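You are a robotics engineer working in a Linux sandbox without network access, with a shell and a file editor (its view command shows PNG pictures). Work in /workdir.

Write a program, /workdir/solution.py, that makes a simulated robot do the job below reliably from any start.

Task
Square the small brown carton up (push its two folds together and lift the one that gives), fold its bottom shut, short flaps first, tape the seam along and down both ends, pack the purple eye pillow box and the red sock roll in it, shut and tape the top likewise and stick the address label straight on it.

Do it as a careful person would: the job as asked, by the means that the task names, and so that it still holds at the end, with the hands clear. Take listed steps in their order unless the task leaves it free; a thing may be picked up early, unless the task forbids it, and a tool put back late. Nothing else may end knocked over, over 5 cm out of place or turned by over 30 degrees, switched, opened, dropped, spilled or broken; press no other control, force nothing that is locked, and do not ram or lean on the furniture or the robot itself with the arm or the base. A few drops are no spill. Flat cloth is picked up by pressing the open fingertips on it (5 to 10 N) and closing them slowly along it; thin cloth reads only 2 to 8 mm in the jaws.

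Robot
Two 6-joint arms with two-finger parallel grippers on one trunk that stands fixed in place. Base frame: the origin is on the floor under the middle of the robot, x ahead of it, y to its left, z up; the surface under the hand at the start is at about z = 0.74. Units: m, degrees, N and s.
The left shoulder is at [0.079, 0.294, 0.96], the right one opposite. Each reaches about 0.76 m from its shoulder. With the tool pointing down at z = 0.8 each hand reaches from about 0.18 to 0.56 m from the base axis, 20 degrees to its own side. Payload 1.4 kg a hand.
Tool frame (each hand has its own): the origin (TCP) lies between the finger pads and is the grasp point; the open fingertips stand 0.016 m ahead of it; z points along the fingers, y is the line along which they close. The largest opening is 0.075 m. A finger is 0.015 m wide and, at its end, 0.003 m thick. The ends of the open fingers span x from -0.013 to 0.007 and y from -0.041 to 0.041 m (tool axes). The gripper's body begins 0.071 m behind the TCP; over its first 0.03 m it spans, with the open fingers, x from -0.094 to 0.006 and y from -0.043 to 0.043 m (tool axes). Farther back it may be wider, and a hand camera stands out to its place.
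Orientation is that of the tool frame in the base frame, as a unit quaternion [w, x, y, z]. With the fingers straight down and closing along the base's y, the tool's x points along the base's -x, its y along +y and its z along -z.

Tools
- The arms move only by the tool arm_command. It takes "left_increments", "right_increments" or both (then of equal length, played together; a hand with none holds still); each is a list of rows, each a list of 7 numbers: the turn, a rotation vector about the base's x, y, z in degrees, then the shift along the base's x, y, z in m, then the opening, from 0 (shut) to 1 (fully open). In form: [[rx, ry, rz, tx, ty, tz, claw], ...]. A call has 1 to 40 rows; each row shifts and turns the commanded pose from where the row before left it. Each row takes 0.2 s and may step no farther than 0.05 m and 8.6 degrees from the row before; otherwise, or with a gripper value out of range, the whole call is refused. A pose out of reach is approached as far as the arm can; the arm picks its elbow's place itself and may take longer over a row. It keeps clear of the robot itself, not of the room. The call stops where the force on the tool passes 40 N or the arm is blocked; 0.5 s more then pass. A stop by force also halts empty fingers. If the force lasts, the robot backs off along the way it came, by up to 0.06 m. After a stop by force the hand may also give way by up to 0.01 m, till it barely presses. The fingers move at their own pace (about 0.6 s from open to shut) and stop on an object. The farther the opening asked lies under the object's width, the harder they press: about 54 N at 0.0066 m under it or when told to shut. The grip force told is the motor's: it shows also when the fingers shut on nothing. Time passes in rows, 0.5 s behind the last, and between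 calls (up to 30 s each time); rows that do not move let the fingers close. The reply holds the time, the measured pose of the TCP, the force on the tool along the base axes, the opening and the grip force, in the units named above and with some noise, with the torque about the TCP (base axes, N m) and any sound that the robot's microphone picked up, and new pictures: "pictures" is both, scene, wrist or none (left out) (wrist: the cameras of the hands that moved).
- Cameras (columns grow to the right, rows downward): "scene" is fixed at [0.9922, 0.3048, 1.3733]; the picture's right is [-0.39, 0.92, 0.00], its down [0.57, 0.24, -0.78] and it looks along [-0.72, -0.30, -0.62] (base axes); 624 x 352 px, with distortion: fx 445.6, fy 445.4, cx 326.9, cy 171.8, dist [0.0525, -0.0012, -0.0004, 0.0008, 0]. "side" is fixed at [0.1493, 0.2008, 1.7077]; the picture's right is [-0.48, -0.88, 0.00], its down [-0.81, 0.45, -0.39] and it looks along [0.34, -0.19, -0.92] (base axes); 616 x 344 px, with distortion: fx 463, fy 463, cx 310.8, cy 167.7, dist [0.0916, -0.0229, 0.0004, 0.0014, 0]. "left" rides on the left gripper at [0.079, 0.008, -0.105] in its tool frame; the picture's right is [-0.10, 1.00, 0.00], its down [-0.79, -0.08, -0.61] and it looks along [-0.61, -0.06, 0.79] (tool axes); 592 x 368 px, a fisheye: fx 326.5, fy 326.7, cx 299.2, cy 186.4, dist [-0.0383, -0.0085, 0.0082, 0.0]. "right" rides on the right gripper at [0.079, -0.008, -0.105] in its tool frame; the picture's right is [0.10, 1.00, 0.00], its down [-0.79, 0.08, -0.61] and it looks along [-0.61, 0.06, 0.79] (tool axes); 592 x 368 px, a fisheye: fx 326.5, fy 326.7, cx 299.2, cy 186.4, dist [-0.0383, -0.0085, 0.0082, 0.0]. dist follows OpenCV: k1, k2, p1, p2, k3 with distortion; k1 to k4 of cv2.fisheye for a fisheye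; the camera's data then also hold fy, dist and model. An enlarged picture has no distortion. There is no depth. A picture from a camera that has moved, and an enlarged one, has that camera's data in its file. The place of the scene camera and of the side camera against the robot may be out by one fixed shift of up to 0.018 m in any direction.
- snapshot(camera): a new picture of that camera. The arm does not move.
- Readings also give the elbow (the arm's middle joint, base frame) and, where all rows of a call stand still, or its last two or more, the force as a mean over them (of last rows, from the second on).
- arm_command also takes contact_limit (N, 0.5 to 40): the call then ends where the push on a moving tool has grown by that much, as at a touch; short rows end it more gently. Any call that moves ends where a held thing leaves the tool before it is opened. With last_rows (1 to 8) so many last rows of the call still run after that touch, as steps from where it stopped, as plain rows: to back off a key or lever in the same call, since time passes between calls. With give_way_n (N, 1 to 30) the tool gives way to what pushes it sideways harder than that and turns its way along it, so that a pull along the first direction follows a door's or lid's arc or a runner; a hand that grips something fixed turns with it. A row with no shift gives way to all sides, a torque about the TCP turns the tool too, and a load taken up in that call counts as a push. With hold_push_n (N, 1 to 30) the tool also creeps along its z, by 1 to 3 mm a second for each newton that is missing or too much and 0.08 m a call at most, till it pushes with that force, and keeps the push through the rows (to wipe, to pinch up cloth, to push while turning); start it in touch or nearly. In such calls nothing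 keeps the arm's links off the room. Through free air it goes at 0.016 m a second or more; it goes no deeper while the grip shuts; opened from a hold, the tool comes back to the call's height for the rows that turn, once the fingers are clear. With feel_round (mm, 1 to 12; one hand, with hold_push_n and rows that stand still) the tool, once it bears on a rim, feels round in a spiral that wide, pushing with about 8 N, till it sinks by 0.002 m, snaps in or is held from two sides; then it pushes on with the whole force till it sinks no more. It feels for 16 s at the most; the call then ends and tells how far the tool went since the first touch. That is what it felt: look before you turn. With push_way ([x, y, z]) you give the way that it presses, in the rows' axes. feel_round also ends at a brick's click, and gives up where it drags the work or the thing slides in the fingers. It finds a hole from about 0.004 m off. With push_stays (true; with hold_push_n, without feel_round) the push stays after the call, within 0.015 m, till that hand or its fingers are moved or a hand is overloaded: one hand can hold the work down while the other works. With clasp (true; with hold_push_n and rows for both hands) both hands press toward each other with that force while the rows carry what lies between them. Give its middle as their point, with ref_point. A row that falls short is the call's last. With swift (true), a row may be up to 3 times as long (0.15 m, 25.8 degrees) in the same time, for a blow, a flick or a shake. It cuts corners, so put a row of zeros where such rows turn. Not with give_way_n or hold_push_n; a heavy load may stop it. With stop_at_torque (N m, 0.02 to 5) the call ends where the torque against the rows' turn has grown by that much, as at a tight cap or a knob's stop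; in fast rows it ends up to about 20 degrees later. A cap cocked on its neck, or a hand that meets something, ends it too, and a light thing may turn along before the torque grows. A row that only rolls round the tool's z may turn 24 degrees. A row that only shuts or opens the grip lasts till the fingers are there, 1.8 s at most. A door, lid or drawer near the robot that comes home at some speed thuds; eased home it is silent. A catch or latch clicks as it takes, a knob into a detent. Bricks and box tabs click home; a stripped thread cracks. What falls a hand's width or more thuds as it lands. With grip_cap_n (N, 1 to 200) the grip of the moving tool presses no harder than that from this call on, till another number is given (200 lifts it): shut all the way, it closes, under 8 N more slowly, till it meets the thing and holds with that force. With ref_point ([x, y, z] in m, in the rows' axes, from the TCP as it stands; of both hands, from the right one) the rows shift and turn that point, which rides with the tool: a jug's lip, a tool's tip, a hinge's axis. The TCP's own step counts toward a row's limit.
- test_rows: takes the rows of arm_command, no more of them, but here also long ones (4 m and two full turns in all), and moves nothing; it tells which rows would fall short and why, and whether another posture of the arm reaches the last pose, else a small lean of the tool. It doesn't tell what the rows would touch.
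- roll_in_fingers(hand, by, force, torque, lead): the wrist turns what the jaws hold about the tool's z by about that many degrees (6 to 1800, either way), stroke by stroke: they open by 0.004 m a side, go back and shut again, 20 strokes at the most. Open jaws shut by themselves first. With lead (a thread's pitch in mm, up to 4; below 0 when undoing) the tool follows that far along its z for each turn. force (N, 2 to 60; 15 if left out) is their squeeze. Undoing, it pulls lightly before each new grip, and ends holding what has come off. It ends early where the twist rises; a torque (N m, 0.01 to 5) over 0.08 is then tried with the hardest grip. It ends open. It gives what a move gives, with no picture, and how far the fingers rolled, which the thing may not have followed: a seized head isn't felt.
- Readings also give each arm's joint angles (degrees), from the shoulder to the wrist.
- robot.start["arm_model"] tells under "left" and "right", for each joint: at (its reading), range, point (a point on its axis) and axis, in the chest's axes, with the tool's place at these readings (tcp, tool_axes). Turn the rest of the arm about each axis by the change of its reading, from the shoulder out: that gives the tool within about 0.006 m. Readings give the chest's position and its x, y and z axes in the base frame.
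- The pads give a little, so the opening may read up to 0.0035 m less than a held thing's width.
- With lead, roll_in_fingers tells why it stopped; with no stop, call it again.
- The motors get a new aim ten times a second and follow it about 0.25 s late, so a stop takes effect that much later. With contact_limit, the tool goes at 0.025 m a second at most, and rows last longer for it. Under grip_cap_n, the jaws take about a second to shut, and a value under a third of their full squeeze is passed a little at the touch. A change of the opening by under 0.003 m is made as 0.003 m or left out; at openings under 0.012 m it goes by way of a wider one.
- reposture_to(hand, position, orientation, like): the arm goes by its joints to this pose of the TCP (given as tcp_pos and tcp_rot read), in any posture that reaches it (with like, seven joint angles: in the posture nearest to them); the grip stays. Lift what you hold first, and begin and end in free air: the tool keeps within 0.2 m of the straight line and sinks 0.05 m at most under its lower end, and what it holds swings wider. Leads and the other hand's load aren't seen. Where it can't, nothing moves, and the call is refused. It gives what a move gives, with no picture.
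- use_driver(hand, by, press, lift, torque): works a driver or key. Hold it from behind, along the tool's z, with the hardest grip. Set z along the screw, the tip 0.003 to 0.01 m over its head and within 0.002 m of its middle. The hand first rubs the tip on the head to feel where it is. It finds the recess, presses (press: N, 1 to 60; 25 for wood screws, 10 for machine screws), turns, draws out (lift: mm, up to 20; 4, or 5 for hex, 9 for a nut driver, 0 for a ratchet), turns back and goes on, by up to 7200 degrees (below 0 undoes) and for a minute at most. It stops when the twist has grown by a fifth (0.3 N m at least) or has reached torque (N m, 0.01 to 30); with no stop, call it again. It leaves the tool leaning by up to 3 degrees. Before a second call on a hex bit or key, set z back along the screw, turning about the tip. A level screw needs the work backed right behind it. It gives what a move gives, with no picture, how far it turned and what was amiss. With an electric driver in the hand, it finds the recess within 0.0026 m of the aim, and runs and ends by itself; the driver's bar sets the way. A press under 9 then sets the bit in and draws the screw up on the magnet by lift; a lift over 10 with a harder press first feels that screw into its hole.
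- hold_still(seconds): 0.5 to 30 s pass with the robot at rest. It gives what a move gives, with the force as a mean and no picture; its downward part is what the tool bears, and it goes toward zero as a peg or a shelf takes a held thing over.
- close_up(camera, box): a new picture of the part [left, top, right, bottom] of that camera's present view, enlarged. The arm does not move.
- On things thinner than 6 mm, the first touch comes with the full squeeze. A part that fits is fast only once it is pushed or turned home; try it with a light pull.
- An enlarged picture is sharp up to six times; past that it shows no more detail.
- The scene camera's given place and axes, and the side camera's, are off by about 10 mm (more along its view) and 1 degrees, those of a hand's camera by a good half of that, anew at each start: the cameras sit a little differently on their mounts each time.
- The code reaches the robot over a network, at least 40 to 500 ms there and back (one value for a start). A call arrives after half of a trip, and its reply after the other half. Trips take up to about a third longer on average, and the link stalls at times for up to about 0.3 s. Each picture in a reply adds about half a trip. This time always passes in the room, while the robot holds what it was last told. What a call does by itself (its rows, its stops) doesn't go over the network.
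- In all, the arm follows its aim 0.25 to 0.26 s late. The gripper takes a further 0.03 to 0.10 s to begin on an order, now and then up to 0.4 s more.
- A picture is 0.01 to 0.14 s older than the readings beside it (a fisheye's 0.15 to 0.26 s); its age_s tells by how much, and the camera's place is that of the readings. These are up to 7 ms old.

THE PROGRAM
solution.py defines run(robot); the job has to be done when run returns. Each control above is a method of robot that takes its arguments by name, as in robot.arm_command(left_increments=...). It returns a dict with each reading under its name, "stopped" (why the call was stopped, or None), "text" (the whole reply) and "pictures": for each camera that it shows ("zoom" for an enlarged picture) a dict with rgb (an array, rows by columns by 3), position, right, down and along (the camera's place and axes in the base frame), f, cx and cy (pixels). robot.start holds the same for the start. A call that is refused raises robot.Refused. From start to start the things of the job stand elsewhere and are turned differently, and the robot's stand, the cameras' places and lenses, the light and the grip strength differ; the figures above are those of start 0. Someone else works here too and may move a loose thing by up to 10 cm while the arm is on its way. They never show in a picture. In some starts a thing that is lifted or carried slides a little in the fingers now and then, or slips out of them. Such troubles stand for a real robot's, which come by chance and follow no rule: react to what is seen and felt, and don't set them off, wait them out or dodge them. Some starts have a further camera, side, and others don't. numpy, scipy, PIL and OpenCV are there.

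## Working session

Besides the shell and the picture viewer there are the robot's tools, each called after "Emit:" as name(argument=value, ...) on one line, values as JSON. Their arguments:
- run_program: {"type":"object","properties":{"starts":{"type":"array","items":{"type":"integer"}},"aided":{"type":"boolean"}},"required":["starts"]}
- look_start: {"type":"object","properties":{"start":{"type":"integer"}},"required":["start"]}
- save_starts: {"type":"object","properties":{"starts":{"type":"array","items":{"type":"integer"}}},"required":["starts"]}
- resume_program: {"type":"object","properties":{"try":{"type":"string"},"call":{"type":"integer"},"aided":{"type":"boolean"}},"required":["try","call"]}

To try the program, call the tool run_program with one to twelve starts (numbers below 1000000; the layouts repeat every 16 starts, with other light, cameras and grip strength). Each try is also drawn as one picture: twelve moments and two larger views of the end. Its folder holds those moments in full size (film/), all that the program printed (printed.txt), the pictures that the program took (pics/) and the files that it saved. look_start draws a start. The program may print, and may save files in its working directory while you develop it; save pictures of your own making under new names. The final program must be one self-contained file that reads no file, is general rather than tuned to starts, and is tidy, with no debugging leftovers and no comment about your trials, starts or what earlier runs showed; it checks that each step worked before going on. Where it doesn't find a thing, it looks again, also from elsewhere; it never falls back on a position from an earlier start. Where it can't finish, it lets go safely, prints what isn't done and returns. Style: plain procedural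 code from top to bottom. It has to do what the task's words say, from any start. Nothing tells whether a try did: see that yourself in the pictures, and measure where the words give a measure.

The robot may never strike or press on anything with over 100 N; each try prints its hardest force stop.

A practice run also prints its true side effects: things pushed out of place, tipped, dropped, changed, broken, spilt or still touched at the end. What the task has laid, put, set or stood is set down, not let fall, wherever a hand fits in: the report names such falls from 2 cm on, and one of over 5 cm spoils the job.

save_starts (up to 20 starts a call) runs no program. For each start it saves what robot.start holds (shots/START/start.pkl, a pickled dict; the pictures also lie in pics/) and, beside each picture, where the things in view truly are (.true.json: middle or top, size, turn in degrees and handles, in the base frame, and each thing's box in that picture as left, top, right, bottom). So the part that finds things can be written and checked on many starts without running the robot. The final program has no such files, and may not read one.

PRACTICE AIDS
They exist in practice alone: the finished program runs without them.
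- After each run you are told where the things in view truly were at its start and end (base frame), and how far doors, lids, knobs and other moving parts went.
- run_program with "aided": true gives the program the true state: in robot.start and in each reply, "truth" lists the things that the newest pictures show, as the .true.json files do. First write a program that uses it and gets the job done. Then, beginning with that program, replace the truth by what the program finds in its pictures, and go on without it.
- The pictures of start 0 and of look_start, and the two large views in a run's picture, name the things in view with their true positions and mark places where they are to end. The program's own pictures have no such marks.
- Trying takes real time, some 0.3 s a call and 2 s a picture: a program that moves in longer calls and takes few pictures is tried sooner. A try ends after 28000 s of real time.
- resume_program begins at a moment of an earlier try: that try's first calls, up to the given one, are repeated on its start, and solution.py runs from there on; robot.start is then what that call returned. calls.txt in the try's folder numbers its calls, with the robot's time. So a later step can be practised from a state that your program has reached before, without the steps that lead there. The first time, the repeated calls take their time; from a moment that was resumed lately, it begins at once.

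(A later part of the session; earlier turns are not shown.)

```bash
cd /workdir; cat dev/h_label.py dev/h_tape.py; sed -n 1,110p dev/e_cal.py
```

```text
# ---------------------------------------------------------------- the label
# The label's frame has x from its free end to its far end and z up.

def label_grip(L, pitch, roll, along, up):
    return L @ at_tip(aim(turn(EY, pitch) @ EX, roll * EY), (along, 0, up), vec(0, 0, 0.016))


def take_label():
    """Pinches the label's free end and peels it off the feeder; returns to which side the hand's camera is."""
    for _ in range(4):
        L = locate("label")
        S["claw"]["left"] = 0.5
        grips = [(roll, pitch, label_grip(L, pitch, roll, -0.043, 0)) for roll in (-1, 1) for pitch in (35, 45)]
        rating, roll, T = max(((min(ease("left", [T, backed(T, 0.04)], ("label", "arm")), 0.6) - pitch / 200 - roll / 10, roll, T)
                               for roll, pitch, T in grips), key=lambda o: o[0])
        print("take label", round(rating, 2), roll)  # dev
        if rating < -0.4:
            raise Trouble("the left hand cannot reach the label")
        travel("left", backed(T, 0.04), 0.5, exact=True)
        if not unmoved("label"):
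            continue
        move({"left": T}, step=0.008)
        if not unmoved("label"):
            move({"left": backed(T, 0.04)})
            continue
        settle({"left": T})
        move({}, {"left": 0.2}, wait=1, grip_cap_n=200)
        move({"left": shifted(T, 0.012 * EZ)}, {"left": 0.0}, step=0.005, wait=4)
        move({"left": [shifted(T, up * EZ - back * L[:3, 0]) for back, up in ((0.01, 0.016), (0.02, 0.026), (0.03, 0.05), (0.04, 0.1))]}, step=0.005)
        if shows([look("left")], [("dark", block((-0.02, 0.05), (-0.03, 0.03), (0,)))], L, -0.3):
            print("  label off", S["why"])  # dev
            S["load"]["left"] = np.array([(x, 0.01 * roll * k, z, 0.025) for k, z in enumerate((0.03, 0.065, 0.1)) for x in (-0.02, 0.02)])
            return roll
        print("  label still on", S["why"])  # dev
    raise Trouble("the label does not come off its feeder")


def lay_label(roll):
    """Lays the held label on a long flap, far end first, and presses it on with the other hand; notes its place."""
    F, best = seam(), (-0.5, None, None, None)
    S["claw"].update(left=0.0, right=0.0)
    load, S["load"]["left"] = S["load"]["left"], None
    for side, pitch in itertools.product((1, -1), (24, 30, 36)):
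        D = F @ pose(turn(EZ, 180), (0, side * 0.036, 0))
        way = [label_grip(D, pitch, roll, 0.057 - 0.098 * math.cos(a), 0.098 * math.sin(a)) for a in np.radians((pitch + 14, 28, 20, 13, 7))]
        way = [shifted(way[0], 0.03 * EZ)] + way
        left = arm_at("left", way[-1])
        for lean, toward, spin in itertools.product((15, 30), range(-150, 1, 30), range(0, 360, 45)):
            R = D[:3, :3] @ turn(EZ, toward) @ turn(EY, lean) @ turn(EZ, spin) @ aim(-EZ, EX)
            poses = [at_tip(R, apply(D, (x, 0, 0))) for x in (0.045, 0)]
            rating = min(ease("left", way[::5], ("carton", "arm")), ease("right", poses, ("carton", "arm")))
            if rating > best[0]:
                rating = min(rating, apart(left, arm_at("right", poses[1])) / 0.02, 0.8) - pitch / 200 - lean / 300
                best = max(best, (rating, D, way, R), key=lambda b: b[0])
    rating, D, way, R = best
    print("label", round(rating, 2), D is not None and D[:3, 3])  # dev
    if D is None:
        raise Trouble("the hands cannot lay the label on")

    def press(x, force, rise=0.0):
        push("right", -force * EZ)
        move({"right": at_tip(R, apply(D, (x, 0, rise)), vec(0, 0, 0.016))}, step=0.012)

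    def dab(x):
        for force, rise in ((0, 0.008), (0, 0), (7, 0)):
            press(x, force, rise)

    S["load"]["left"] = load
    travel("left", way[0], exact=True)
    S["load"]["left"], S["label"] = None, inv(S["carton"]["T"]) @ D
    for T in way[1:]:
        mend(["left"], 0.8)
        move({"left": T}, step=0.008)
    travel("right", at_tip(R, apply(D, (0.04, 0, 0.03))), 0.0, exact=True)
    dab(0.04)
    press(0.04, 0, 0.008)
    dab(0.005)
    move({"left": shifted(way[-1], 0.004 * EZ)}, {"left": 0.15}, wait=2)
    move({"left": shifted(way[-1], 0.006 * EZ - 0.04 * D[:3, 0])}, step=0.005)
    travel("left", rest_pose("left"))
    press(0.005, 0, 0.008)
    for x in (-0.025, -0.047):
        dab(x)
        press(x, 0, 0.008)
    press(x, 0, 0.04)
    travel("right", rest_pose("right"))


def stick_label():
    """Sticks the label on beside the seam, and sees that it lies there, straight."""
    if "label" not in S and S["load"]["left"] is None:
        see_carton()
        travel("right", rest_pose("right"))
        S["camera side"] = take_label()
    if "label" not in S:
        lay_label(S["camera side"])
    see_carton()
    D = S["carton"]["T"] @ S["label"]
    paper = [("paper", block((-0.057, 0.057), (-0.038, 0.038), (0,)))]
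    _, x = climb(lambda x: likeness(S["views"], paper, D @ pose(turn(EZ, x[2]), (x[0], x[1], 0)))[0], np.zeros(3), (0.008, 0.008, 6), 4)
    print("label seen", (x * (1000, 1000, 1)).round(1), shows(S["views"], paper, D @ pose(turn(EZ, x[2]), (x[0], x[1], 0))), S["why"]); lab("label", inv(gauge()) @ D)  # dev
    if not shows(S["views"], paper, D @ pose(turn(EZ, x[2]), (x[0], x[1], 0)), 0.5):
        del S["label"]
        raise Trouble("the label is not on the carton")
    if abs(x[2]) > 8:
        print(f"Not done as asked: the label is on, but {abs(x[2]):.0f} degrees askew.")


# ---------------------------------------------------------------- taping

def gun_at(F, along, up, tilt, bank=0):
    """The gun's pose with its roller's middle at this place by the seam and its handle tilted forward."""
    R = turn(EY, tilt) @ turn(EX, bank) @ np.column_stack([-EZ, -EX, EY])
    return F @ at_tip(R, (along, 0, up), ROLLER)


def strokes(far, near):
    """The roller's places, the gun's tilts and the pushes (forward, down): to the first part of the top, and from there on."""
    first = [(-0.16, -0.02, far, 0, 0), (-0.145, -0.045, far, 0, 0), (-0.128, -0.045, far, 0, 0), (-0.128, -0.045, far, 4, 0)]
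    first += [(-0.128, z, far, 7, 0) for z in (-0.045, -0.033, -0.021, -0.01)]
    first += [(-0.128, -0.003, far + 5, 2, 0), (-0.122, 0.014, far / 2 - 5, 0, 0), (-0.1, 0.016, -10, 0, 0)]
    first += [(-0.1, 0.011, -10, 0, down) for down in (0, 4, 8)] + [(s, 0.01, -10, 0, 8) for s in (-0.088, -0.076, -0.064, -0.052)]
    rest = [(s, 0.008, tilt, 0, 8) for s, tilt in zip(np.arange(-0.04, 0.105, 0.018), (-10, -10, -5, 0, 5, 10, 18, 26, 34))]
    rest += [(0.1, 0.008, 45, 0, 4), (0.104, 0.014, near - 12, 0, 0), (0.138, 0.014, near - 4, 0, 0), (0.142, -0.006, near, 0, 0)]
    rest += [(s, -0.024, near, 0, 0) for s in (0.141, 0.133, 0.125)]
    rest += [(0.124, z, near, -4, 0) for z in np.linspace(-0.024, -0.046 if upper_end() else -0.056, 4)]
    return first, rest


def plan_tape(F, H):
    """How well the seam at F can be taped; the gun's tilts at both walls; the left hand's poses across the seam and beside it."""
    load, claws = S["load"]["right"], dict(S["claw"])
    S["load"]["right"], S["claw"]["right"] = balls_at("gun", inv(H)), 0.3

    def stroke(stages):
        poses = [gun_at(F, *stage[:3]) @ H for stage in stages]
        return ease("right", poses, ("carton", "gun", "arm")), np.vstack([arm_at("right", T) for T in poses])

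    def best_press(options, balls, rise):
        rated = sorted(((ease("left", [T, shifted(T, rise * EZ)], ("carton", "arm")) - cost, T) for T, cost in options), key=lambda o: -o[0])
        best = (-2, None)
        for rating, T in rated:
            if rating > best[0]:
                best = max(best, (min(rating, apart(arm_at("left", T), balls) / 0.03), T), key=lambda b: b[0])
        return best

    first = {far: stroke(strokes(far, 0)[0][:2] + strokes(far, 0)[0][5::4]) for far in (-50, -42, -34, -26)}
    far = max(first, key=lambda f: min(first[f][0], 0.6) - f / 200)
    S["claw"]["left"] = 0.6
    across = best_press([(F @ at_tip(turn(EY, lean) @ aim(-EZ, roll * EX), (along, 0, 0)), abs(along - 0.05) * 5 + abs(lean - 20) / 200)
                         for along in (0.05, 0.065) for lean in range(10, 51, 8) for roll in (1, -1)], first[far][1], 0.075)
    S["claw"]["left"] = 0.0
    options = [(F @ at_tip(turn(EZ, way) @ turn(EX, lean) @ turn(EZ, roll) @ aim(-EZ, EX), (along, -0.058, 0.002)), lean / 200 + abs(along) * 2)
               for along in (-0.04, 0, 0.04) for way in (0, 25, 50) for lean in (35, 50) for roll in range(0, 360, 30)]
    best = (-3, None, None)
    for near in (64, 58, 52):
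        rest = strokes(0, near)[1]
        rating, balls = stroke(rest[::3] + [(*rest[-1][:2], tilt) for tilt in (near, 34)])
        beside = best_press(options, balls, 0.04)
        best = max(best, (min(rating, beside[0]) + near / 200 - 0.32, near, beside[1]), key=lambda b: b[0])
    S["load"]["right"], S["claw"] = load, claws
    S["why"] = np.round([first[far][0], across[0], rating, beside[0]], 2)  # dev
    return min(first[far][0], across[0], best[0]), far, best[1], across[1], best[2]


def hold_flaps(T):
    """Catches both long flaps with the left hand's open fingers and presses them shut."""
    def way(rise, claw):
        return shifted(T, rise * EZ), claw
    travel("left", *way(0.075, 1.0), exact=True)
    follow({"left": way}, ((0.04, 1.0), (0.03, 0.9), (0.02, 0.8), (0.01, 0.7), (0.005, 0.65), (0, 0.6), (-0.003, 0.6), (-0.003, 0.6)))
    S["carton"]["flaps"][4 * upper_end():][:4] = 90
    note_carton()


def tape_seam():
    """Holds the long flaps shut and runs the gun up one end wall, along the seam and down the other, where it cuts the tape."""
    H, F = gun_grip(1, 15), seam()
    rating, far, near, across, beside = plan_tape(F, H)
    print("tape", round(rating, 2), far, near, S["why"])  # dev
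    if rating < -0.2:
        raise Trouble("the hands cannot reach along the seam")
    first, rest = strokes(far, near)
    travel("right", rest_pose("right"))
    hold_flaps(across)
    take("gun", lambda: best_grip("gun", [S["items"]["gun"]], [gun_grip(1, 15)]))
    travel("right", gun_at(F, *first[0][:3]) @ H, exact=True)
    H = shifted(check_grip("gun", 0.009), 0.002 * EZ - S["first shift"])

    def roll(along, up, tilt, forward=0, down=0):
        mend(["right"], 0.8)
        push("right", F[:3, :3] @ (forward, 0, -down), apply(inv(H), ROLLER))
        move({"right": gun_at(F, along, up, tilt) @ H}, step=0.006)

    def lift_left():
        push("left")
        move({"left": S["goal"]["left"]})
        relax(["left"])
        move({"left": shifted(S["goal"]["left"], 0.04 * EZ - 0.02 * F[:3, 1])})

    roll(*first[0])
    push("left", -8 * EZ)
    move({"left": S["goal"]["left"]})
    S["heard"] = []
    for stage in first[1:]:
        roll(*stage)
    lift_left()
    travel("left", shifted(beside, 0.025 * EZ), 0.0, exact=True)
    move({"left": beside}, step=0.008)
    for force in (6, 12):
        mend(["left"], 0.8)
        push("left", -force * EZ)
        move({"left": beside})
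    for stage in rest:
        if stage[2] == 45:
            push("left", -15 * EZ + 2 * F[:3, 0])
            move({"left": beside})
        roll(*stage)
    trace_gun(F, H, stage)  # dev
    for tilt in range(near - 6, 21, -6):
        if S["heard"][-1:] != ["snap"]:
            stage = (*stage[:2], tilt)
            roll(*stage, -4)
    print("heard", S["heard"], stage)  # dev
    roll(0.145, *stage[1:3])
    relax(["right"])
    lift_left()
    travel("left", rest_pose("left"))
    put("gun", S["items"]["gun"])


def leg_contrast(view, end):
    """How much the middle of an end wall, just under the rim, differs from the card on both sides of it."""
    strips = (apply(seam(), block((end * (LENGTH / 2 + BOARD),), w + vec(-0.005, 0, 0.005), (-0.012, -0.018, -0.024))) for w in (0, -0.04, 0.04))
    tape, *card = (np.median(sample(view["tone"], project(view["pic"], view["C"], points)), 0) for points in strips)
    return np.linalg.norm(tape - card, axis=1).min()


def tape_lies():
    """Whether the hands' cameras show tape all along the seam and down both end walls."""
    F = seam()
    far = watch("right", apply(F, (-LENGTH / 2, 0, -0.02)), 0.28, 40, 70)
    patches = [[("orange", block((s - 0.03, s + 0.03), (-0.012, 0.012), (0,)))] for s in (-0.07, 0, 0.07)]
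    print("  tape seen", [(shows([view], patch, F), S["why"])[1] for patch in patches for view in S["views"]], leg_contrast(far, -1), leg_contrast(S["views"][0], 1)); S["far"] = far["pic"]["rgb"]; dump_views("t%d" % upper_end(), S["views"] + [far])  # dev
    along = all(any(shows([view], patch, F, 0.1) for view in S["views"] + [far]) for patch in patches)
    return along and leg_contrast(far, -1) > 0.022 and leg_contrast(S["views"][0], 1) > 0.08


def tape_end():
    """Brings the carton to where the arms reach along its seam, tapes it, and sees that the tape holds."""
    long = list(flap_pair(False).values())
    see_carton(loose=not upper_end(), free=long)
    if min(S["carton"]["flaps"][long]) < 28:
        fold_long()
    clear_bench(-0.1)
    bring(*S["places"]["top" if upper_end() else "bottom"], suits=lambda: plan_tape(seam(), gun_grip(1, 15))[0] > 0.22)
    tape_seam()
    note_carton(skew=90)
    see_carton()
    if not tape_lies():
        raise Trouble("the tape does not lie along the seam and down both ends")


# ---------------------------------------------------------------- pictures, and what the arms truly do

USUAL = np.r_[0, 0.8, 0, 0, 0, 0, 0, -1, np.zeros(10)]
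SPREAD = np.r_[1.5, 1.5, 1.5, 3.5, 2, 2, 0.5, 0.4, 0.5, 10, 6, 6, 0.5, 0.5, 0.5, 5, 5, 15]
FINGERTIPS = np.array([(0.0054, -0.0397, 0.0142), (0.0054, 0.0397, 0.0142)])


def mount(hand, errors):
    """The hand camera's pose in the tool frame."""
    s = SIGN[hand]
    u, _, v = np.linalg.svd([[-0.0975 * s, -0.7868, -0.6094], [0.9952, -0.0773 * s, -0.0593 * s], [0, -0.6122, 0.7907]])
    return pose(u @ v, (0.079, 0.0078 * s, -0.105)) @ pose(rot(np.radians(errors[12:15])), errors[15:] / 1000)


def box_corners(slab):
    return apply(slab[0], np.array([(x, y, z) for x in (-1, 1) for y in (-1, 1) for z in (-1, 1)]) * slab[1])


def make_view(hand, pic, widths, other):
    """A hand camera's picture with its true pose, how much each pixel looks like card, and what the arms hide."""
    rgb = pic["rgb"]
    q = joints_for(hand, camera_pose(pic) @ inv(mount(hand, np.zeros(18))))[0]
    T = true_links(hand, q)[-1]
    C = T @ mount(hand, S["errors"][hand])
    smooth = cv2.GaussianBlur(rgb, (0, 0), 1)
    view = dict(widths=widths, other=other, hand=hand, pic=pic, q=q, T=T, C=C, tint=tint(smooth), tone=np.log(rgb.astype(np.float32) + 25))
    parts = [apply(T, p) for p in gripper_parts(widths[hand])[:5]]
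    parts += [apply(other[6], p) for p in gripper_parts(widths[OTHER[hand]])]
    parts += [box_corners((other[3] @ pose(np.eye(3), (0.04, 0, 0.02)), vec(0.075, 0.04, 0.06))),
              box_corners((other[2] @ pose(np.eye(3), (0.12, 0, 0.05)), vec(0.16, 0.04, 0.045)))]
    view["arms"] = hull_mask(pic, C, parts)
    view["hidden"] = grow(view["arms"], 20).astype(np.float32)
    if hand in S["brown"]:
        rate_card(view)
    return view


def rate_card(view):
    off = (view["tint"] - S["brown"][view["hand"]]) / (0.085, 0.13)
    view["like"] = np.exp(-0.5 * (off ** 2).sum(2)).astype(np.float32)
    grey = (view["like"] < 0.1) & (off[..., 0] > -5.5) & (off[..., 0] < 0) & (view["pic"]["rgb"].max(2) < 125)
    slack = 8 if S["errors"][view["hand"]][15:].any() else 22
    view["hidden"] = grow(grow(view["arms"], slack) & grey | (cv2.erode(view["arms"], np.ones((2 * slack, 2 * slack))) > 0), 3).astype(np.float32)


def look(hand):
    pic = S["robot"].snapshot(camera=hand)["pictures"][hand]
    other = true_links(OTHER[hand], read_joints(S["reply"], OTHER[hand]))
    return make_view(hand, pic, {h: S["reply"][h + "_grip_width"] for h in SIGN}, other)


def watch(hand, target, far, steep=55, turned=0):
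    """Takes a picture of the target from about this far, this steeply, and this far round from the arm's own side."""
    toward = math.degrees(math.atan2(target[1] - 0.3 * SIGN[hand], target[0] - 0.06))
    claw, S["claw"][hand] = S["claw"][hand], 1.0
    options = []
    for d, rise, swing, roll in itertools.product((0, -0.04, 0.04), (0, -10, 10), (0, -20, 20, -40, 40), (0, -25, 25)):
        ahead = turn(EZ, toward + turned + swing) @ EX
        z = turn(np.cross(EZ, ahead), steep + rise) @ ahead
        C = pose(turn(z, roll) @ aim(z, np.cross(EZ, ahead)) @ turn(EX, -13), np.asarray(target) - (far + d) * z)
        options.append((abs(d) * 4 + abs(rise) / 60 + abs(swing) / 100 + abs(roll) / 150, C @ inv(mount(hand, S["errors"][hand]))))
    best = (-1, None)
    for cost, T in sorted(options, key=lambda o: o[0]):
        q, margin = joints(hand, T)
        if min(1, (margin - 4) / 10) - cost > best[0]:
            rating = min(1, (margin - 4) / 10, (clearance(hand, q) - 0.015) / 0.025)
            best = max(best, (rating - cost if rating > 0 else -1, T), key=lambda b: b[0])
    S["claw"][hand] = claw
    if best[1] is None:
        raise Trouble(f"the {hand} hand finds no place to look from")
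    travel(hand, best[1], 1.0)
    S["looking"].add(hand)
    return look(hand)


def level_map(view, image, z, cell=0.004):
    """The picture laid on a level plane, on a grid that starts at (0.1, -0.8); and where it shows anything."""
    x, y = np.meshgrid(np.arange(0.1, 0.9, cell), np.arange(-0.8, 0.8, cell), indexing="ij")
    points = np.stack([x, y, np.full_like(x, z)], -1)
    at = project(view["pic"], view["C"], points)
    shown = (at > 1).all(2) & (at < np.array(image.shape[1::-1]) - 2).all(2) & (sample(view["hidden"], at) < 0.5)
    return sample(image.astype(np.float32), at), shown


def best_rectangle(score, size, yaws, rim=0.03, cell=0.004):
    """Middle and turn of the rectangle that has the most score within and the least round it."""
    n = int((math.hypot(*size) / 2 + rim) / cell) + 1
    x, y = np.meshgrid(*[np.arange(-n, n + 1) * cell] * 2, indexing="ij")
    best = (-np.inf,)
    for yaw in yaws:
        c, s = math.cos(math.radians(yaw)), math.sin(math.radians(yaw))
        out = np.maximum(np.abs(c * x + s * y) - size[0] / 2, np.abs(c * y - s * x) - size[1] / 2)
        kernel = ((out < 0) * 2.0 - (out < rim)) / (out < 0).sum()
        total = cv2.filter2D(score.astype(np.float32), -1, kernel.astype(np.float32), borderType=cv2.BORDER_CONSTANT)
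        i, j = np.unravel_index(total.argmax(), total.shape)
        best = max(best, (total[i, j], 0.1 + i * cell, -0.8 + j * cell, yaw))
    return best


def flat_pose(x, y, yaw):
    """The frame of the flat carton whose outline has its middle at x, y."""
    R = turn(EZ, yaw) @ np.column_stack([EY, EZ, EX])
    return pose(R, vec(x, y, TABLE + BOARD + WIDTH / 2) + R[:, 0] * WIDTH / 2)


def green_of(view):
    t = view["tint"]
    return (t[..., 0] < S["brown"].get(view["hand"], (0.3,))[0] - 0.55) & (t[..., 1] < 0.05) & (view["pic"]["rgb"][..., 1] > 35)
```

```bash
cd /workdir; grep -n "label" runs/115_start96/log.txt | cut -c1-220 | head -40; echo; grep -n "label" runs/115_start103/log.txt | cut -c1-220 | head; for s in 97 98 99 100 101 109 110 111; do echo == $s; grep -E "take label|label off|label still|label seen|^label|tape seen" runs/115_start$s/log.txt | cut -c1-260; done; ls runs/115_start96 | head -50
```

```text
101:label [0.521 0.304] 0 0.52/0.94 off [0 1 0] 0.7 tilt 0
102:take label 0.53 -1
103:   shift 17 label [ 2. -2.] 0.75/0.95 [ 0. -1.  0.]
104:   shift 18 label [ 1. -4.] 0.78/0.94 [ 0. -1.  0.]
105:  label still on -0.60/1.00
106:label [0.523 0.304] 0 0.52/0.91 off [1 1 0] 0.3 tilt 0
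107:take label 0.53 -1
108:   shift 19 label [ 2. -2.] 0.74/0.96 [-1. -1.  0.]
109:   shift 20 label [ 0. -4.] 0.77/0.94 [-1. -1.  0.]
110:  label still on -0.60/1.00
111:label [0.521 0.304] 0 0.50/0.92 off [0 1 0] 0.7 tilt 0
112:take label 0.53 -1
113:   shift 21 label [ 2. -2.] 0.74/0.95 [ 0. -1.  0.]
114:   shift 22 label [ 0. -2.] 0.78/0.94 [ 0. -1.  0.]
115:  label still on -0.60/1.00
116:label [0.521 0.303] 0 0.49/0.92 off [0 0 0] 0.3 tilt 0
117:take label 0.53 -1
118:   shift 23 label [ 2. -1.] 0.72/0.96 [0. 0. 0.]
119:   shift 24 label [ 0. -3.] 0.77/0.94 [0. 0. 0.]
120:  label still on -0.60/1.00
121:RETRY t 1303 call 771 the label does not come off its feeder ['stick_label', 'take_label']
124:label [0.52  0.304] 0 0.51/0.93 off [-2  1  0] 0.3 tilt 0
125:take label 0.53 -1
126:   shift 25 label [ 5. -2.] 0.74/0.97 [ 2. -1.  0.]
127:   shift 26 label [ 2. -3.] 0.77/0.94 [ 2. -1.  0.]
128:  label still on -0.60/1.00
129:label [0.522 0.304] 0 0.52/0.92 off [1 1 0] 0.3 tilt 0
130:take label 0.53 -1
131:   shift 27 label [ 1. -3.] 0.73/0.95 [-1. -1.  0.]
132:   shift 28 label [ 1. -4.] 0.77/0.94 [-1. -1.  0.]
133:  label still on -0.60/1.00
134:label [0.519 0.304] 0 0.52/0.92 off [-2  1  0] 0.3 tilt 0
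135:take label 0.53 -1
136:   shift 29 label [ 2. -2.] 0.73/0.97 [ 2. -1.  0.]
137:   shift 30 label [ 5. -2.] 0.77/0.94 [ 2. -1.  0.]
138:  label still on -0.60/1.00
139:label [0.521 0.304] 0 0.52/0.91 off [-1  1  0] 0.7 tilt 0
140:take label 0.53 -1
141:   shift 31 label [ 5. -2.] 0.73/0.97 [ 1. -1.  0.]
142:   shift 32 label [ 1. -4.] 0.76/0.94 [ 1. -1.  0.]

101:RETRY t 1271 call 704 the left hand finds no place to look from ['stick_label', 'take_label', 'locate', 'watch']
104:RETRY t 1284 call 711 the left hand finds no place to look from ['stick_label', 'take_label', 'locate', 'watch']
107:RETRY t 1298 call 718 the left hand finds no place to look from ['stick_label', 'take_label', 'locate', 'watch']
110:RETRY t 1311 call 725 the left hand finds no place to look from ['stick_label', 'take_label', 'locate', 'watch']
112:Not done, as the left hand finds no place to look from: sticking the label on, putting the gun back.
== 97
  tape seen ['1.00/1.00', '1.00/1.00', '1.00/1.00', '1.00/1.00', '1.00/1.00', '-0.06/1.00'] 0.0972347 0.43619105
  tape seen ['1.00/1.00', '1.00/1.00', '1.00/1.00', '1.00/1.00', '1.00/1.00', '0.88/1.00'] 0.2621644 0.44453633
label [0.591 0.33 ] -4 0.61/0.99 off [ 1 -1  0] -0.2 tilt 0
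take label 0.53 -1
  label off 0.61/1.00
label 0.63 [ 0.3952 -0.1632  0.845 ]
label seen [-3.  -3.   0.8] True 0.96/0.99
label (array([-1.,  1.,  0.]), -0.3, 0, [0.845, 0.845]) [[-143.0, 45.0, 135.0], [-22.0, -100.0, 134.0]] C [-12.   3.  -0.]
== 98
  tape seen ['1.00/1.00', '1.00/1.00', '1.00/1.00', '1.00/1.00', '1.00/1.00', '0.98/1.00'] 0.11754282 0.47865316
  tape seen ['1.00/1.00', '1.00/1.00', '1.00/1.00', '1.00/1.00', '1.00/1.00', '0.07/1.00'] 0.41251978 0.003476588
  tape seen ['1.00/1.00', '1.00/1.00', '1.00/1.00', '1.00/1.00', '1.00/1.00', '0.98/1.00'] 0.26587287 0.566337
label [0.498 0.448] -15 0.70/0.98 off [1 4 0] -0.3 tilt 0
take label 0.53 -1
  label off 0.54/1.00
label 0.63 [ 0.3914 -0.1579  0.845 ]
label seen [ 2. -3.  0.] True 0.94/1.00
label (array([ 2., -0.,  1.]), -0.5, 0, [0.845, 0.847]) [[-144.0, -22.0, 130.0], [-1.0, -122.0, 146.0]] C [-3.  0. -0.]
== 99
  tape seen ['1.00/1.00', '1.00/1.00', '1.00/1.00', '1.00/1.00', '1.00/1.00', '0.85/1.00'] 0.12374212 0.39960673
  tape seen ['1.00/1.00', '1.00/1.00', '1.00/1.00', '1.00/1.00', '1.00/1.00', '0.99/1.00'] 0.111803226 0.5157974
label [0.527 0.454] -23 0.66/1.00 off [-6  0  0] -0.0 tilt 0
take label 0.53 -1
  label off 0.45/1.00
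label 0.63 [ 0.3961 -0.1604  0.845 ]
label seen [ 5. -4.  0.] True 0.95/1.00
label (array([ 6., -1.,  0.]), 0.8, 0, [0.845, 0.846]) [[-155.0, 30.0, 140.0], [-29.0, -116.0, 135.0]] C [ 2.  1. -0.]
== 100
  tape seen ['1.00/1.00', '1.00/1.00', '1.00/1.00', '1.00/1.00', '1.00/1.00', '0.11/1.00'] 0.10964501 0.46379548
  tape seen ['1.00/1.00', '1.00/1.00', '1.00/1.00', '1.00/1.00', '1.00/1.00', '0.90/1.00'] 0.15748373 0.50961185
label [0.533 0.303] 0 0.52/1.00 off [ 5 -1  0] 0.7 tilt 0
take label 0.53 -1
  label off 0.55/1.00
label 0.63 [ 0.3919 -0.1557  0.845 ]
label seen [-1. -3.  0.] True 0.96/1.00
label (array([ 1., -0.,  0.]), 0.2, 0, [0.844, 0.845]) [[-147.0, 33.0, 145.0], [-17.0, -115.0, 138.0]] C [-7.  4. -0.]
== 101
  tape seen ['1.00/1.00', '1.00/1.00', '1.00/1.00', '1.00/1.00', '1.00/1.00', '0.98/1.00'] 0.19671534 0.41286793
  tape seen ['1.00/1.00', '1.00/1.00', '1.00/1.00', '1.00/1.00', '1.00/1.00', '1.00/1.00'] 0.2906954 0.44476464
label [0.524 0.353] 10 0.57/1.00 off [4 2 0] -0.4 tilt 0
take label 0.53 -1
  label off 0.57/1.00
label 0.63 [ 0.4319 -0.1516  0.845 ]
label seen [ 2.  -2.  -1.5] True 0.96/1.00
label (array([ 3., -3.,  0.]), -1.4, 0, [0.844, 0.845]) [[-156.0, 25.0, 138.0], [-28.0, -103.0, 137.0]] C [-5. -5. -0.]
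== 109
  tape seen ['1.00/1.00', '1.00/1.00', '1.00/1.00', '1.00/1.00', '1.00/1.00', '0.91/1.00'] 0.13487838 0.45268023
  tape seen ['1.00/1.00', '1.00/1.00', '1.00/1.00', '1.00/1.00', '1.00/1.00', '0.93/1.00'] 0.23197299 0.53212047
label [0.489 0.316] -28 0.71/0.84 off [2 1 0] 0.1 tilt 0
take label 0.53 -1
  label off 0.51/1.00
label 0.63 [ 0.3953 -0.1589  0.845 ]
label seen [-4.  -2.   0.8] True 0.94/1.00
label (array([-1., -1.,  0.]), -0.9, 0, [0.844, 0.845]) [[-156.0, -22.0, 138.0], [-3.0, -116.0, 135.0]] C [-9.  1. -0.]
== 110
  tape seen ['1.00/1.00', '1.00/1.00', '1.00/1.00', '1.00/1.00', '1.00/1.00', '0.98/1.00'] 0.108878836 0.5940867
  tape seen ['1.00/1.00', '1.00/1.00', '1.00/1.00', '1.00/1.00', '1.00/1.00', '1.00/1.00'] 0.1403136 0.634387
label [0.555 0.49 ] 12 0.61/1.00 off [-1  4  0] 0.1 tilt 0
take label 0.53 -1
  label off 0.51/1.00
label 0.63 [ 0.3946 -0.1571  0.845 ]
label seen [ 1.  -3.   0.8] True 0.98/1.00
label (array([ 1., -2.,  0.]), 0.7, 0, [0.844, 0.845]) [[-153.0, 39.0, 139.0], [-28.0, -114.0, 132.0]] C [-4. -1. -0.]
== 111
  tape seen ['1.00/1.00', '1.00/0.98', '1.00/1.00', '1.00/1.00', '1.00/1.00', '0.81/1.00'] 0.21545349 0.51086766
  tape seen ['1.00/1.00', '1.00/1.00', '1.00/1.00', '1.00/1.00', '1.00/1.00', '1.00/1.00'] 0.18994974 0.51833326
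label [0.47  0.337] -19 0.65/0.83 off [1 0 0] -0.3 tilt 0
take label 0.53 -1
  label off 0.56/1.00
label 0.63 [ 0.3998 -0.1586  0.845 ]
label seen [6.  2.  0.8] True 0.96/1.00
label (array([7., 3., 1.]), 0.5, 0, [0.845, 0.847]) [[-144.0, 31.0, 130.0], [-21.0, -111.0, 131.0]] C [-4. 11. -0.]
box.pkl
calls.txt
clear.pkl
film
film.png
log.txt
pics
printed.txt
ready.pkl
shut1.pkl
shut2.pkl
sock.pkl
solution.py
stood.pkl
tape1.pkl
tape2.pkl
trouble1.pkl
trouble2.pkl
trouble3.pkl
trouble4.pkl
trouble5.pkl
turned.pkl
v_c01.pkl
v_c02.pkl
v_c03.pkl
v_c04.pkl
v_c05.pkl
v_c06.pkl
v_c07.pkl
v_c08.pkl
v_c09.pkl
v_c10.pkl
v_c11.pkl
v_c12.pkl
v_c13.pkl
v_c14.pkl
v_c15.pkl
v_c16.pkl
v_c17.pkl
v_c18.pkl
v_c19.pkl
v_c20.pkl
v_c21.pkl
v_c22.pkl
v_c23.pkl
v_c24.pkl
v_c25.pkl
v_c26.pkl
v_h01gun.pkl
v_h02gun.pkl
```

```bash
cd /workdir; cat dev/e_find.py dev/f_bits.py
```

```text
# ---------------------------------------------------------------- finding the loose things
# Each thing's frame has x along its length and z up. The gun's x runs from the handle to the roller,
# the label's from its free end to its far end.

def brick(*half):
    return block(*[(-h, h) for h in half])


def disc(x, y, radius, zs):
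    return [(x + radius * math.cos(a), y + radius * math.sin(a), z) for a in np.arange(16) * math.pi / 8 for z in zs]


SHAPES = dict(box=[("purple", brick(0.0625, 0.026, 0.018)), ("light", block((-0.038, 0.038), (-0.017, 0.017), (0.018,)))],
              sock=[("wool", brick(0.058, 0.013, 0.008) + brick(0.047, 0.026, 0.009) + brick(0.047, 0.015, 0.02)),
                    ("light", block((-0.02, 0.02), (-0.022, 0.022), (0.018,)))],
              gun=[("red", block((-0.153, -0.029), (-0.029, -0.004), (-0.014, 0.014))),
                   ("orange", disc(0.0355, 0.009, 0.0545, (-0.023, 0.025))), ("red", disc(0.0355, 0.009, 0.037, (0.027,)))],
              label=[("dark", block((-0.033, 0.085), (-0.06, 0.06), (-0.075, -0.001))), ("light", block((-0.057, 0.057), (-0.038, 0.038), (0,)))])
BULK = dict(box=[((0, 0, 0), (0.0625, 0.026, 0.018))], sock=[((0, 0, 0), (0.058, 0.026, 0.02))],
            gun=[((0.0355, 0.009, 0), (0.05, 0.05, 0.029)), ((-0.09, -0.0165, 0), (0.063, 0.014, 0.016)), ((0.12, -0.04, 0), (0.033, 0.022, 0.027))],
            label=[((0.026, 0, -0.038), (0.059, 0.06, 0.037)), ((0, 0, 0), (0.057, 0.038, 0.001))])
HANDS = dict(gun="right", sock="right", box="left", label="left")
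LEVELS = dict(box=0.018, sock=0.02, gun=0.029, label=0.075)


def colours(view):
    """For each colour of the things, how much each pixel speaks for it or against it; 0 where the arms hide it."""
    if "colours" not in view:
        red, blue = (view["tint"] - S["brown"][view["hand"]]).transpose(2, 0, 1)
        bright = cv2.GaussianBlur(view["pic"]["rgb"], (0, 0), 0.7).max(2).astype(np.float32)
        grey = np.minimum(0.2 - np.abs(red + 0.22), 0.25 - np.abs(blue - 0.35)) / 0.05
        dark = np.minimum((0.53 - bright / np.percentile(bright[view["hidden"] == 0], 75)) / 0.08, grey)
        found = dict(purple=np.minimum((blue - 0.55) / 0.12, (0.22 - np.abs(red)) / 0.06), red=(red - 0.38) / 0.15,
                     orange=np.minimum((-0.22 - blue) / 0.12, (0.55 - red) / 0.1), dark=dark)
        found["light"] = -0.5 * np.clip(np.max(list(found.values()), 0), 0, 1)
        found.update(card=np.maximum(4 * view["like"] - 1.2, found["orange"]), paper=1 - 4 * view["like"], wool=found["red"])
        view["colours"] = {name: np.clip(c, -0.6, 1) * (1 - view["hidden"]) for name, c in found.items()}
    return view["colours"]


def paint(outlines, size):
    """For each pixel, one more than the number of the last outline that covers it."""
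    canvas = np.zeros(size[::-1], np.uint8)
    for k, outline in outlines:
        cv2.fillConvexPoly(canvas, cv2.convexHull((outline * 16).astype(np.int32)), k + 1, shift=4)
    return canvas


def likeness(views, parts, T=np.eye(4)):
    """How much the pixels speak for convex parts at T, how many of their coloured ones show, and how many they have."""
    total = np.zeros(3)
    for view in views:
        outlines = [np.clip(project(view["pic"], view["C"], apply(T, points)), -200, 800) for _, points in parts]
        low = np.vstack(outlines).min(0).astype(int) - 1
        names = list(dict.fromkeys(colour for colour, _ in parts))
        canvas = paint([(names.index(colour), o - low) for (colour, _), o in zip(parts, outlines)], np.vstack(outlines).max(0).astype(int) + 2 - low)
        (u, v), (rows, columns) = np.maximum(low, 0), view["hidden"].shape
        within = canvas[v - low[1]:max(0, rows - low[1]), u - low[0]:max(0, columns - low[0])]
        window = np.s_[v:v + within.shape[0], u:u + within.shape[1]]
        for k, colour in enumerate(names, 1):
            total[0] += colours(view)[colour][window][within == k].sum()
            if colour != "light":
                total[1:] += (1 - view["hidden"][window][within == k]).sum(), np.count_nonzero(canvas == k)
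    return total


def shows(views, parts, T, least=0.35):
    speaks, shown, covered = likeness(views, parts, T)
    S["why"] = "%.2f/%.2f" % (speaks / max(shown, 1), shown / max(covered, 1))  # dev
    return speaks > least * shown and shown > 0.3 * covered


def climb(worth, x, steps, halvings):
    """Moves the numbers x to where they are worth the most, in ever smaller steps."""
    x, best = np.array(x, float), worth(x)
    for k in range(halvings):
        moves = [s * d / 2 ** k for d in np.diag(steps) for s in (1, -1)]
        for _ in range(12):
            last = best
            for d in moves:
                value = worth(x + d)
                if value > best:
                    x, best = x + d, value
            if best == last:
                break
    return best, x


def spot(views, name, near=None):
    """The pose of a thing that lies on the table, within 0.14 m of near if that is given; None where it does not show."""
    z = TABLE + LEVELS[name]
    x, y = np.meshgrid(np.arange(0.1, 0.9, 0.004), np.arange(-0.8, 0.8, 0.004), indexing="ij")
    possible = (x > S["mat"][0] - 0.2) & (x < 0.78) & (np.abs(y - S["mat"][1] - 0.2 * SIGN[HANDS[name]]) < 0.42)
    if near is not None:
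        possible &= np.hypot(x - near[0, 3], y - near[1, 3]) < 0.14
    for view in views:
        gun = [apply(S["items"]["gun"], points) for _, points in SHAPES["gun"] if "gun" in S["items"]]
        colours(view)["wool"] = colours(view)["red"] * ~grow(hull_mask(view["pic"], view["C"], gun), 6)
    maps = []
    for colour, points in SHAPES[name]:
        laid = [level_map(view, colours(view)[colour], z + 0.7 * np.max(points, 0)[2]) for view in views]
        maps.append((sum(c * shown for c, shown in laid) / np.maximum(sum(shown for _, shown in laid), 1)).astype(np.float32))
    starts = []
    for yaw in range(-90, 90 if name in ("box", "sock") else 270, 12):
        canvas = paint(enumerate((np.array(points) @ turn(EZ, yaw).T)[:, 1::-1] / 0.004 + 40 for _, points in SHAPES[name]), (81, 81))
        total = possible * sum(cv2.filter2D(m, -1, (canvas == k).astype(np.float32)) for k, m in enumerate(maps, 1))
        starts.append((x.flat[total.argmax()], y.flat[total.argmax()], yaw))

    def placed(p):
        return pose(turn(EZ, p[2]), (p[0], p[1], z))

    def worth(p):
        return likeness(views, SHAPES[name], placed(p))[0]

    rough = max((climb(worth, p, (0.008, 0.008, 6), 1) for p in sorted(starts, key=worth)[-5:]), key=lambda found: found[0])
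    T = placed(climb(worth, rough[1], (0.004, 0.004, 3), 4)[1])
    return T if shows(views, SHAPES[name], T) else None


def bulk(name, T):
    return [(T @ pose(np.eye(3), centre), vec(*half)) for centre, half in BULK[name]]


def note_item(name, T):
    S["items"][name], S["things"][name] = T, bulk(name, T)


def search(names):
    """Looks over the table, from more and more places, till these things are found."""
    for hand in SIGN:
        wanted, views = [name for name in names if HANDS[name] == hand], []
        for k, (x, y, turned) in enumerate(((-0.09, 0.3, 0), (0.04, 0.4, 20), (-0.1, 0.45, -20), (0.05, 0.22, 0), (-0.08, 0.08, 0), (0.12, 0.4, -25))):
            if not wanted:
                break
            try:
                views.append(watch(hand, vec(S["mat"][0] + x, S["mat"][1] + SIGN[hand] * y, TABLE), 0.4, 60, SIGN[hand] * turned))
            except Trouble:
                continue
            for name in list(wanted) if k else []:
                T = spot(views, name)
                if T is not None:
                    note_item(name, T)
                    wanted.remove(name)
        if wanted:
            raise Trouble(f"the {wanted[0]} is not to be seen")


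def locate(name):
    """Takes a close look at a thing, following it where it no longer lies as it was last seen."""
    for k, turned in enumerate((0, 30, -30, 0, 30, -30)):
        near = S["items"][name]
        target = apply(near, dict(gun=(-0.02, 0, 0)).get(name, (0, 0, 0)))
        T = spot([watch(HANDS[name], target, 0.27 + 0.05 * (name == "gun") + 0.04 * (k % 3), 62, turned)], name, near)
        if T is not None:
            note_item(name, T)
            tell_item(name)  # dev
            if np.linalg.norm((T - near)[:3, 3]) < 0.025:
                return T
        elif k in (1, 3):
            search([name])
    raise Trouble(f"the {name} is not to be seen well")


def survey():
    """Notes the leaflet that stands behind the mat, what may lie behind that, and the things of the job."""
    x, y = S["mat"]
    S["things"]["leaflet"] = [(pose(turn(EY, 20), (x + 0.235, y + 0.05, 0.873)), vec(0.012, 0.28, 0.145))]
    search(list(HANDS))
    behind = max(x + 0.27, max(box_corners(slab)[:, 0].max() for name in HANDS for slab in S["things"][name]) + 0.02)
    S["things"]["clutter"] = [(pose(np.eye(3), (behind + 0.15, y, TABLE)), vec(0.15, 0.7, 0.15))]


def flap_contrast(view, slabs, k):
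    """How clearly the picture shows card that ends at the three free edges of a flap."""
    (T, half), eye, t, total = slabs[4 + k], view["C"][:3, 3], np.linspace(-0.9, 0.9, 18)[:, None], 0
    for way, out in ((EX, EZ), (EZ, EX), (EZ, -EX)):
        points = apply(T, (t * way + out) * half)
        at, inner = (project(view["pic"], view["C"], p) for p in (points, points - 0.005 * T[:3, :3] @ out))
        along = np.gradient(at, axis=0)
        length = np.linalg.norm(along, axis=1)
        normal = along[:, ::-1] * (1, -1) / length[:, None]
        normal *= np.sign(((at - inner) * normal).sum(1))[:, None]
        far = np.linalg.norm(points - eye, axis=1)
        shown = cast(slabs[:4 + k] + slabs[5 + k:], eye, (points - eye) / far[:, None])[0] > far - 0.002
        shown &= (at > 4).all(1) & (at < np.array(view["hidden"].shape[::-1]) - 5).all(1) & (sample(view["hidden"], at) < 0.1)
        if shown.sum() > 3:
            tones = np.array([sample(view["tone"], at + d * normal)[shown].mean(0) for d in (-3, -1.5, 0, 1.5, 3)])
            step = np.linalg.norm(tones[2:] - tones[:-2], axis=1).max()
            card = sample(view["like"], at - 4 * normal)[shown].mean()
            total += (min(step, 0.5) * min(1, 2 * card) - 0.1) * length[shown].sum()
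    return total


def fit_carton(views, guesses, loose, free):
    """The guess that suits the pictures best, the carton's pose, skew and flaps, and whether they show it clearly."""
    skew, flaps = S["carton"]["skew"], S["carton"]["flaps"].copy()

    def placed(T, x):
        centre = T[:3, 3] * (1, 1, 0)
        return pose(turn(EZ, x[2]), centre + (x[0], x[1], 0)) @ shifted(T, -centre), x[3] if loose else skew, flaps

    def panels(T, x):
        return [("card", box_corners(slab)) for slab in carton_slabs(*placed(T, x))]

    def contrast(k, angle):
        flaps[k] = angle
        slabs = carton_slabs(*placed(guesses[best], x))
        return sum(flap_contrast(view, slabs, k) for view in views) * (1 - abs(angle - S["carton"]["flaps"][k]) / 220)

    found = [climb(lambda x: likeness(views, panels(T, x))[0], (0, 0, 0, skew), (0.02, 0.02, 6, 12), 3) for T in guesses]
    best = int(np.argmax([worth for worth, _ in found]))
    x = found[best][1]
    for reaches in ((10, 6, 4), (6, 4, 3)):
        for k in free:
            flaps[k] = max(range(-6, 136 if k % 2 else 94, 3), key=lambda angle: contrast(k, angle))
        x, share = fit_edges(views, lambda x: (carton_slabs(*placed(guesses[best], x)), [v["C"] for v in views]), x, (0.01, 0.01, 4, 6), reaches)
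    S["share"] = share  # dev
    return best, placed(guesses[best], x), shows(views, panels(guesses[best], x), np.eye(4), 0.5) * share


def see_carton(*guesses, loose=False, free=()):
    """Looks at the carton with both hands and notes how it lies; returns which guess was right.

    A guess is a pose of the carton, which may be off by a shift and a turn on the table.
    A loose carton may be skewed, and the free flaps may stand at any angle.
    """
    for turned in (0, 25, -25, 10):
        target = middle() + 0.01 * EZ
        try:
            S["views"] = [watch(hand, target, 0.38, 55, SIGN[hand] * turned) for hand in SIGN]
        except Trouble:
            withdraw()
            continue
        best, state, clear = fit_carton(S["views"], guesses or [S["carton"]["T"]], loose, free)
        if clear > 0.25:
            note_carton(*state)
        tell_carton(S["views"], clear, target)  # dev
        if clear > 0.5 and np.linalg.norm((middle() - target)[:2]) < 0.06:
            return best
    raise Trouble("the carton does not lie as it should")


# ---------------------------------------------------------------- taking things and putting them down

ROLLER = vec(0.141, -0.0495, 0)
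BAR = np.array([(x, 0, 0, 0.03) for x in (-0.042, -0.014, 0.014, 0.042)])
BALLS = dict(box=BAR, sock=BAR, gun=np.array(
    [(0.0355 + 0.03 * math.cos(a), 0.009 + 0.03 * math.sin(a), 0, 0.033) for a in np.arange(6) * math.pi / 3]
    + [(0.1, -0.025, 0, 0.03), (0.141, -0.0495, 0.012, 0.016), (0.141, -0.0495, -0.012, 0.016)]
    + [(x, -0.0165, 0, 0.02) for x in np.arange(-0.14, -0.02, 0.025)]))
HANDLE = [("red", block((-0.153, -0.029), (-0.0275, -0.0075), (-0.014, 0.014)))]
JAWS = dict(box=(1.0, 0.051, 12), sock=(1.0, 0.047, 12), gun=(0.8, 0.022, 200))


def ease(hand, poses, skip=("carton", "table", "arm")):
    """How comfortably an arm follows these poses: below 0 it cannot, 1 is ample."""
    found = [joints(hand, T) for T in poses]
    margin = min(m for _, m in found)
    jump = max([np.abs(a[0] - b[0]).max() for a, b in zip(found, found[1:])], default=0)
    if margin < 4 or jump > 70:
        return min(margin - 4, 70 - jump) / 20 - 1
    return min((margin - 4) / 20, (min(clearance(hand, q, skip) for q, _ in found) - 0.005) / 0.02, 1) + margin / 1000


def balls_at(name, T):
    return np.c_[apply(T, BALLS[name][:, :3]), BALLS[name][:, 3]]


def gun_grip(side, lean, along=-0.045, deep=0.007):
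    """The tool's pose in the gun's frame, with the camera towards the roller (side 1) or away from it."""
    return pose(aim(turn(EY, -lean) @ -EZ, side * EX), (along, -0.0165, -deep))


def bar_grip(end, tilt, offset=0.0):
    """The tool's pose in the frame of the box or the sock roll."""
    return pose(turn(EZ, 90 - 90 * end), (0, 0, 0)) @ at_tip(turn(EY, tilt) @ aim(-EZ, EX), (offset, 0, -0.002), vec(0, 0, 0.016))


def best_grip(name, places, grips=None):
    """The grip that suits a thing best at all these places, with its rating."""
    hand = HANDS[name]
    if grips is None and name == "gun":
        grips = [gun_grip(-1, lean, -0.055, 0.004) for lean in (20, 5, 35)]
    elif grips is None:
        grips = [bar_grip(end, tilt) for tilt in (0, 15, -15, 30, -30) for end in (1, -1)]
    claw, S["claw"][hand] = S["claw"][hand], JAWS[name][0]
    rated = [(min(ease(hand, [G @ K, backed(G @ K, 0.07)], ("table", "arm", name)) for G in places) - n / 100, K) for n, K in enumerate(grips)]
    S["claw"][hand] = claw
    return max(rated, key=lambda r: r[0])


def hold(name, K):
    """Notes that a hand holds a thing with this grip."""
    hand = HANDS[name]
    S["things"].pop(name, None)
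    S["held"][hand], S["load"][hand] = (name, K), balls_at(name, inv(K))
    S["weight"][hand] = apply(inv(K), (0.025, 0, -0.005)), 4.5 * EZ * (name == "gun")


def unload(hand):
    S["held"][hand], S["load"][hand], S["weight"][hand] = None, None, (TIP, np.zeros(3))


def holds(name):
    return 0.6 < S["reply"][HANDS[name] + "_grip_width"] / JAWS[name][1] < 1.35


def shift_seen(name, view, G):
    """How far from G, along its own axes, a picture from close by shows a thing; far off where it does not show."""
    parts = SHAPES[name] if name != "gun" else SHAPES["gun"][2:] + HANDLE
    x = climb(lambda x: likeness([view], parts, G @ pose(np.eye(3), (*x, 0)))[0], np.zeros(2), (0.012, 0.008), 5)[1]
    seen = shows([view], parts, G @ pose(np.eye(3), (*x, 0)), 0.2)
    tell_shift(name, view, G, x)  # dev
    return vec(*x, 0) if seen else np.ones(3)


def unmoved(name):
    return np.linalg.norm(shift_seen(name, look(HANDS[name]), S["items"][name]) * (0.55 if name == "gun" else 1, 1, 1)) < 0.014


def shift_held(name, K):
    """How far from its place for this grip the hand's camera sees the box or the sock roll, or the hub of the gun."""
    view = look(HANDS[name])
    G = view["T"] @ inv(K)
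    if name != "gun":
        return shift_seen(name, view, G) * EX
    if K[0, 0] < 0:
        return np.zeros(3)
    return climb(lambda d: likeness([view], SHAPES["gun"][2:], G @ pose(np.eye(3), d))[0], np.zeros(3), (0.004, 0.002, 0.004), 4)[1] * (1, 0, 1)


def check_grip(name, most):
    """Sees whether the held thing has slid between the jaws, and notes and returns the grip as it is now."""
    K = S["held"][HANDS[name]][1]
    slid = shift_held(name, K) - S["first shift"]
    print("  slid", name, (slid * 1000).round(1), S["reply"][HANDS[name] + "_grip_width"])  # dev
    if holds(name) and np.linalg.norm(slid) < 0.06:
        hold(name, shifted(K, -slid))
    if not holds(name) or np.linalg.norm(slid) > most:
        raise Trouble(f"the {name} has slipped in the fingers")
    return shifted(K, -slid)


def take(name, choose):
    """Picks a thing up from the table with the grip that choose() gives after its rating; returns that choice."""
    hand, (claw, _, force) = HANDS[name], JAWS[name]
    for _ in range(5):
        G = locate(name)
        choice = choose()
        rating, K = choice[:2]
        if rating < -0.3:
            raise Trouble(f"the {name} cannot be gripped where it lies")
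        travel(hand, backed(G @ K, 0.07), claw, exact=True)
        if not unmoved(name):
            continue
        move({hand: G @ K}, step=0.012)
        if unmoved(name):
            settle({hand: G @ K})
            move({}, {hand: 0.0}, wait=6, grip_cap_n=force)
            S["first shift"] = shift_held(name, K)
            print(f"took {name} {rating:.2f}", S["reply"][hand + "_grip_width"], (S["first shift"] * 1000).round(1))  # dev
            if holds(name) and np.linalg.norm(S["first shift"]) < 0.014:
                hold(name, K)
                move({hand: shifted(G @ K, 0.06 * EZ)}, step=0.012)
                return choice
            move({}, {hand: claw}, wait=3, grip_cap_n=200)
        move({hand: backed(G @ K, 0.07)})
    raise Trouble(f"the {name} does not stay in the hand")


def put(name, G):
    """Sets the held thing down on the table at G."""
    hand = HANDS[name]
    T = G @ S["held"][hand][1]
    travel(hand, shifted(T, 0.05 * EZ), exact=True)
    if not holds(name):
        raise Trouble(f"the {name} is no longer in the hand")
    move({hand: shifted(T, 0.003 * EZ)}, step=0.01)
    unload(hand)
    note_item(name, G)
    move({hand: T}, wait=1)
    settle({hand: T}, 1, 0.003)
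    move({}, {hand: JAWS[name][0]}, wait=3, grip_cap_n=200)
    move({hand: backed(T, 0.07)})


def spot_rating(name, G, needed):
    """How well a thing lies at G: on the table, clear of the room that is needed, and easy to take again."""
    balls = balls_at(name, G)
    bearing = balls[:9]
    free = min(room(balls, needed + [s for other, thing in S["things"].items() if other not in (name, "carton") for s in thing]),
               bearing[:, 0].min() - (S["mat"][0] - 0.185), 0.61 - np.abs(bearing[:, 1] - S["mat"][1]).max())
    if free < 0:
        return free - 1
    if name == "gun":
        return min(free / 0.03, best_grip(name, [turn_about(G, -9), turn_about(G, 9)], [gun_grip(1, 15)])[0] + 0.15, 1)
    return min(free / 0.03, best_grip(name, [G], [bar_grip(end, tilt) for tilt in (15, -15) for end in (1, -1)])[0], 1)


def free_spot(name, needed):
    """The best place for a thing that is in the way, or for the gun to lie turned for the grip that tapes; or None."""
    A, best = S["items"][name], (0, None)
    yaws = range(48, 113, 8) if name == "gun" else heading(turn(EZ, 90) @ A[:3, :3]) + vec(0, 30, -30, 60, -60, 90)
    for x, y, yaw in itertools.product(np.arange(0.26, 0.64, 0.025), np.arange(0.22, 0.6, 0.025) * SIGN[HANDS[name]], yaws):
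        G = pose(turn(EZ, yaw), (x, y, A[2, 3]))
        if name != "gun" and G[:3, 0] @ A[:3, 0] < 0:
            G = turn_about(G, 180)
        cost = 0.6 * gap(A, G)[0] + gap(A, G)[1] / 900
        rating = min(spot_rating(name, G, needed), 0.8) if 0.8 - cost > best[0] else 0
        if rating - cost > best[0]:
            best = max(best, (min(rating, best_grip(name, [A, G])[0] + 0.2) - cost, G), key=lambda b: b[0])
    print("  spot", name, round(best[0], 2), best[1] is not None and (best[1][:2, 3].round(3), round(yaw_of(best[1]))))  # dev
    return best[1]


def carry(name, G):
    take(name, lambda: best_grip(name, [S["items"][name], G]))
    put(name, G)
```

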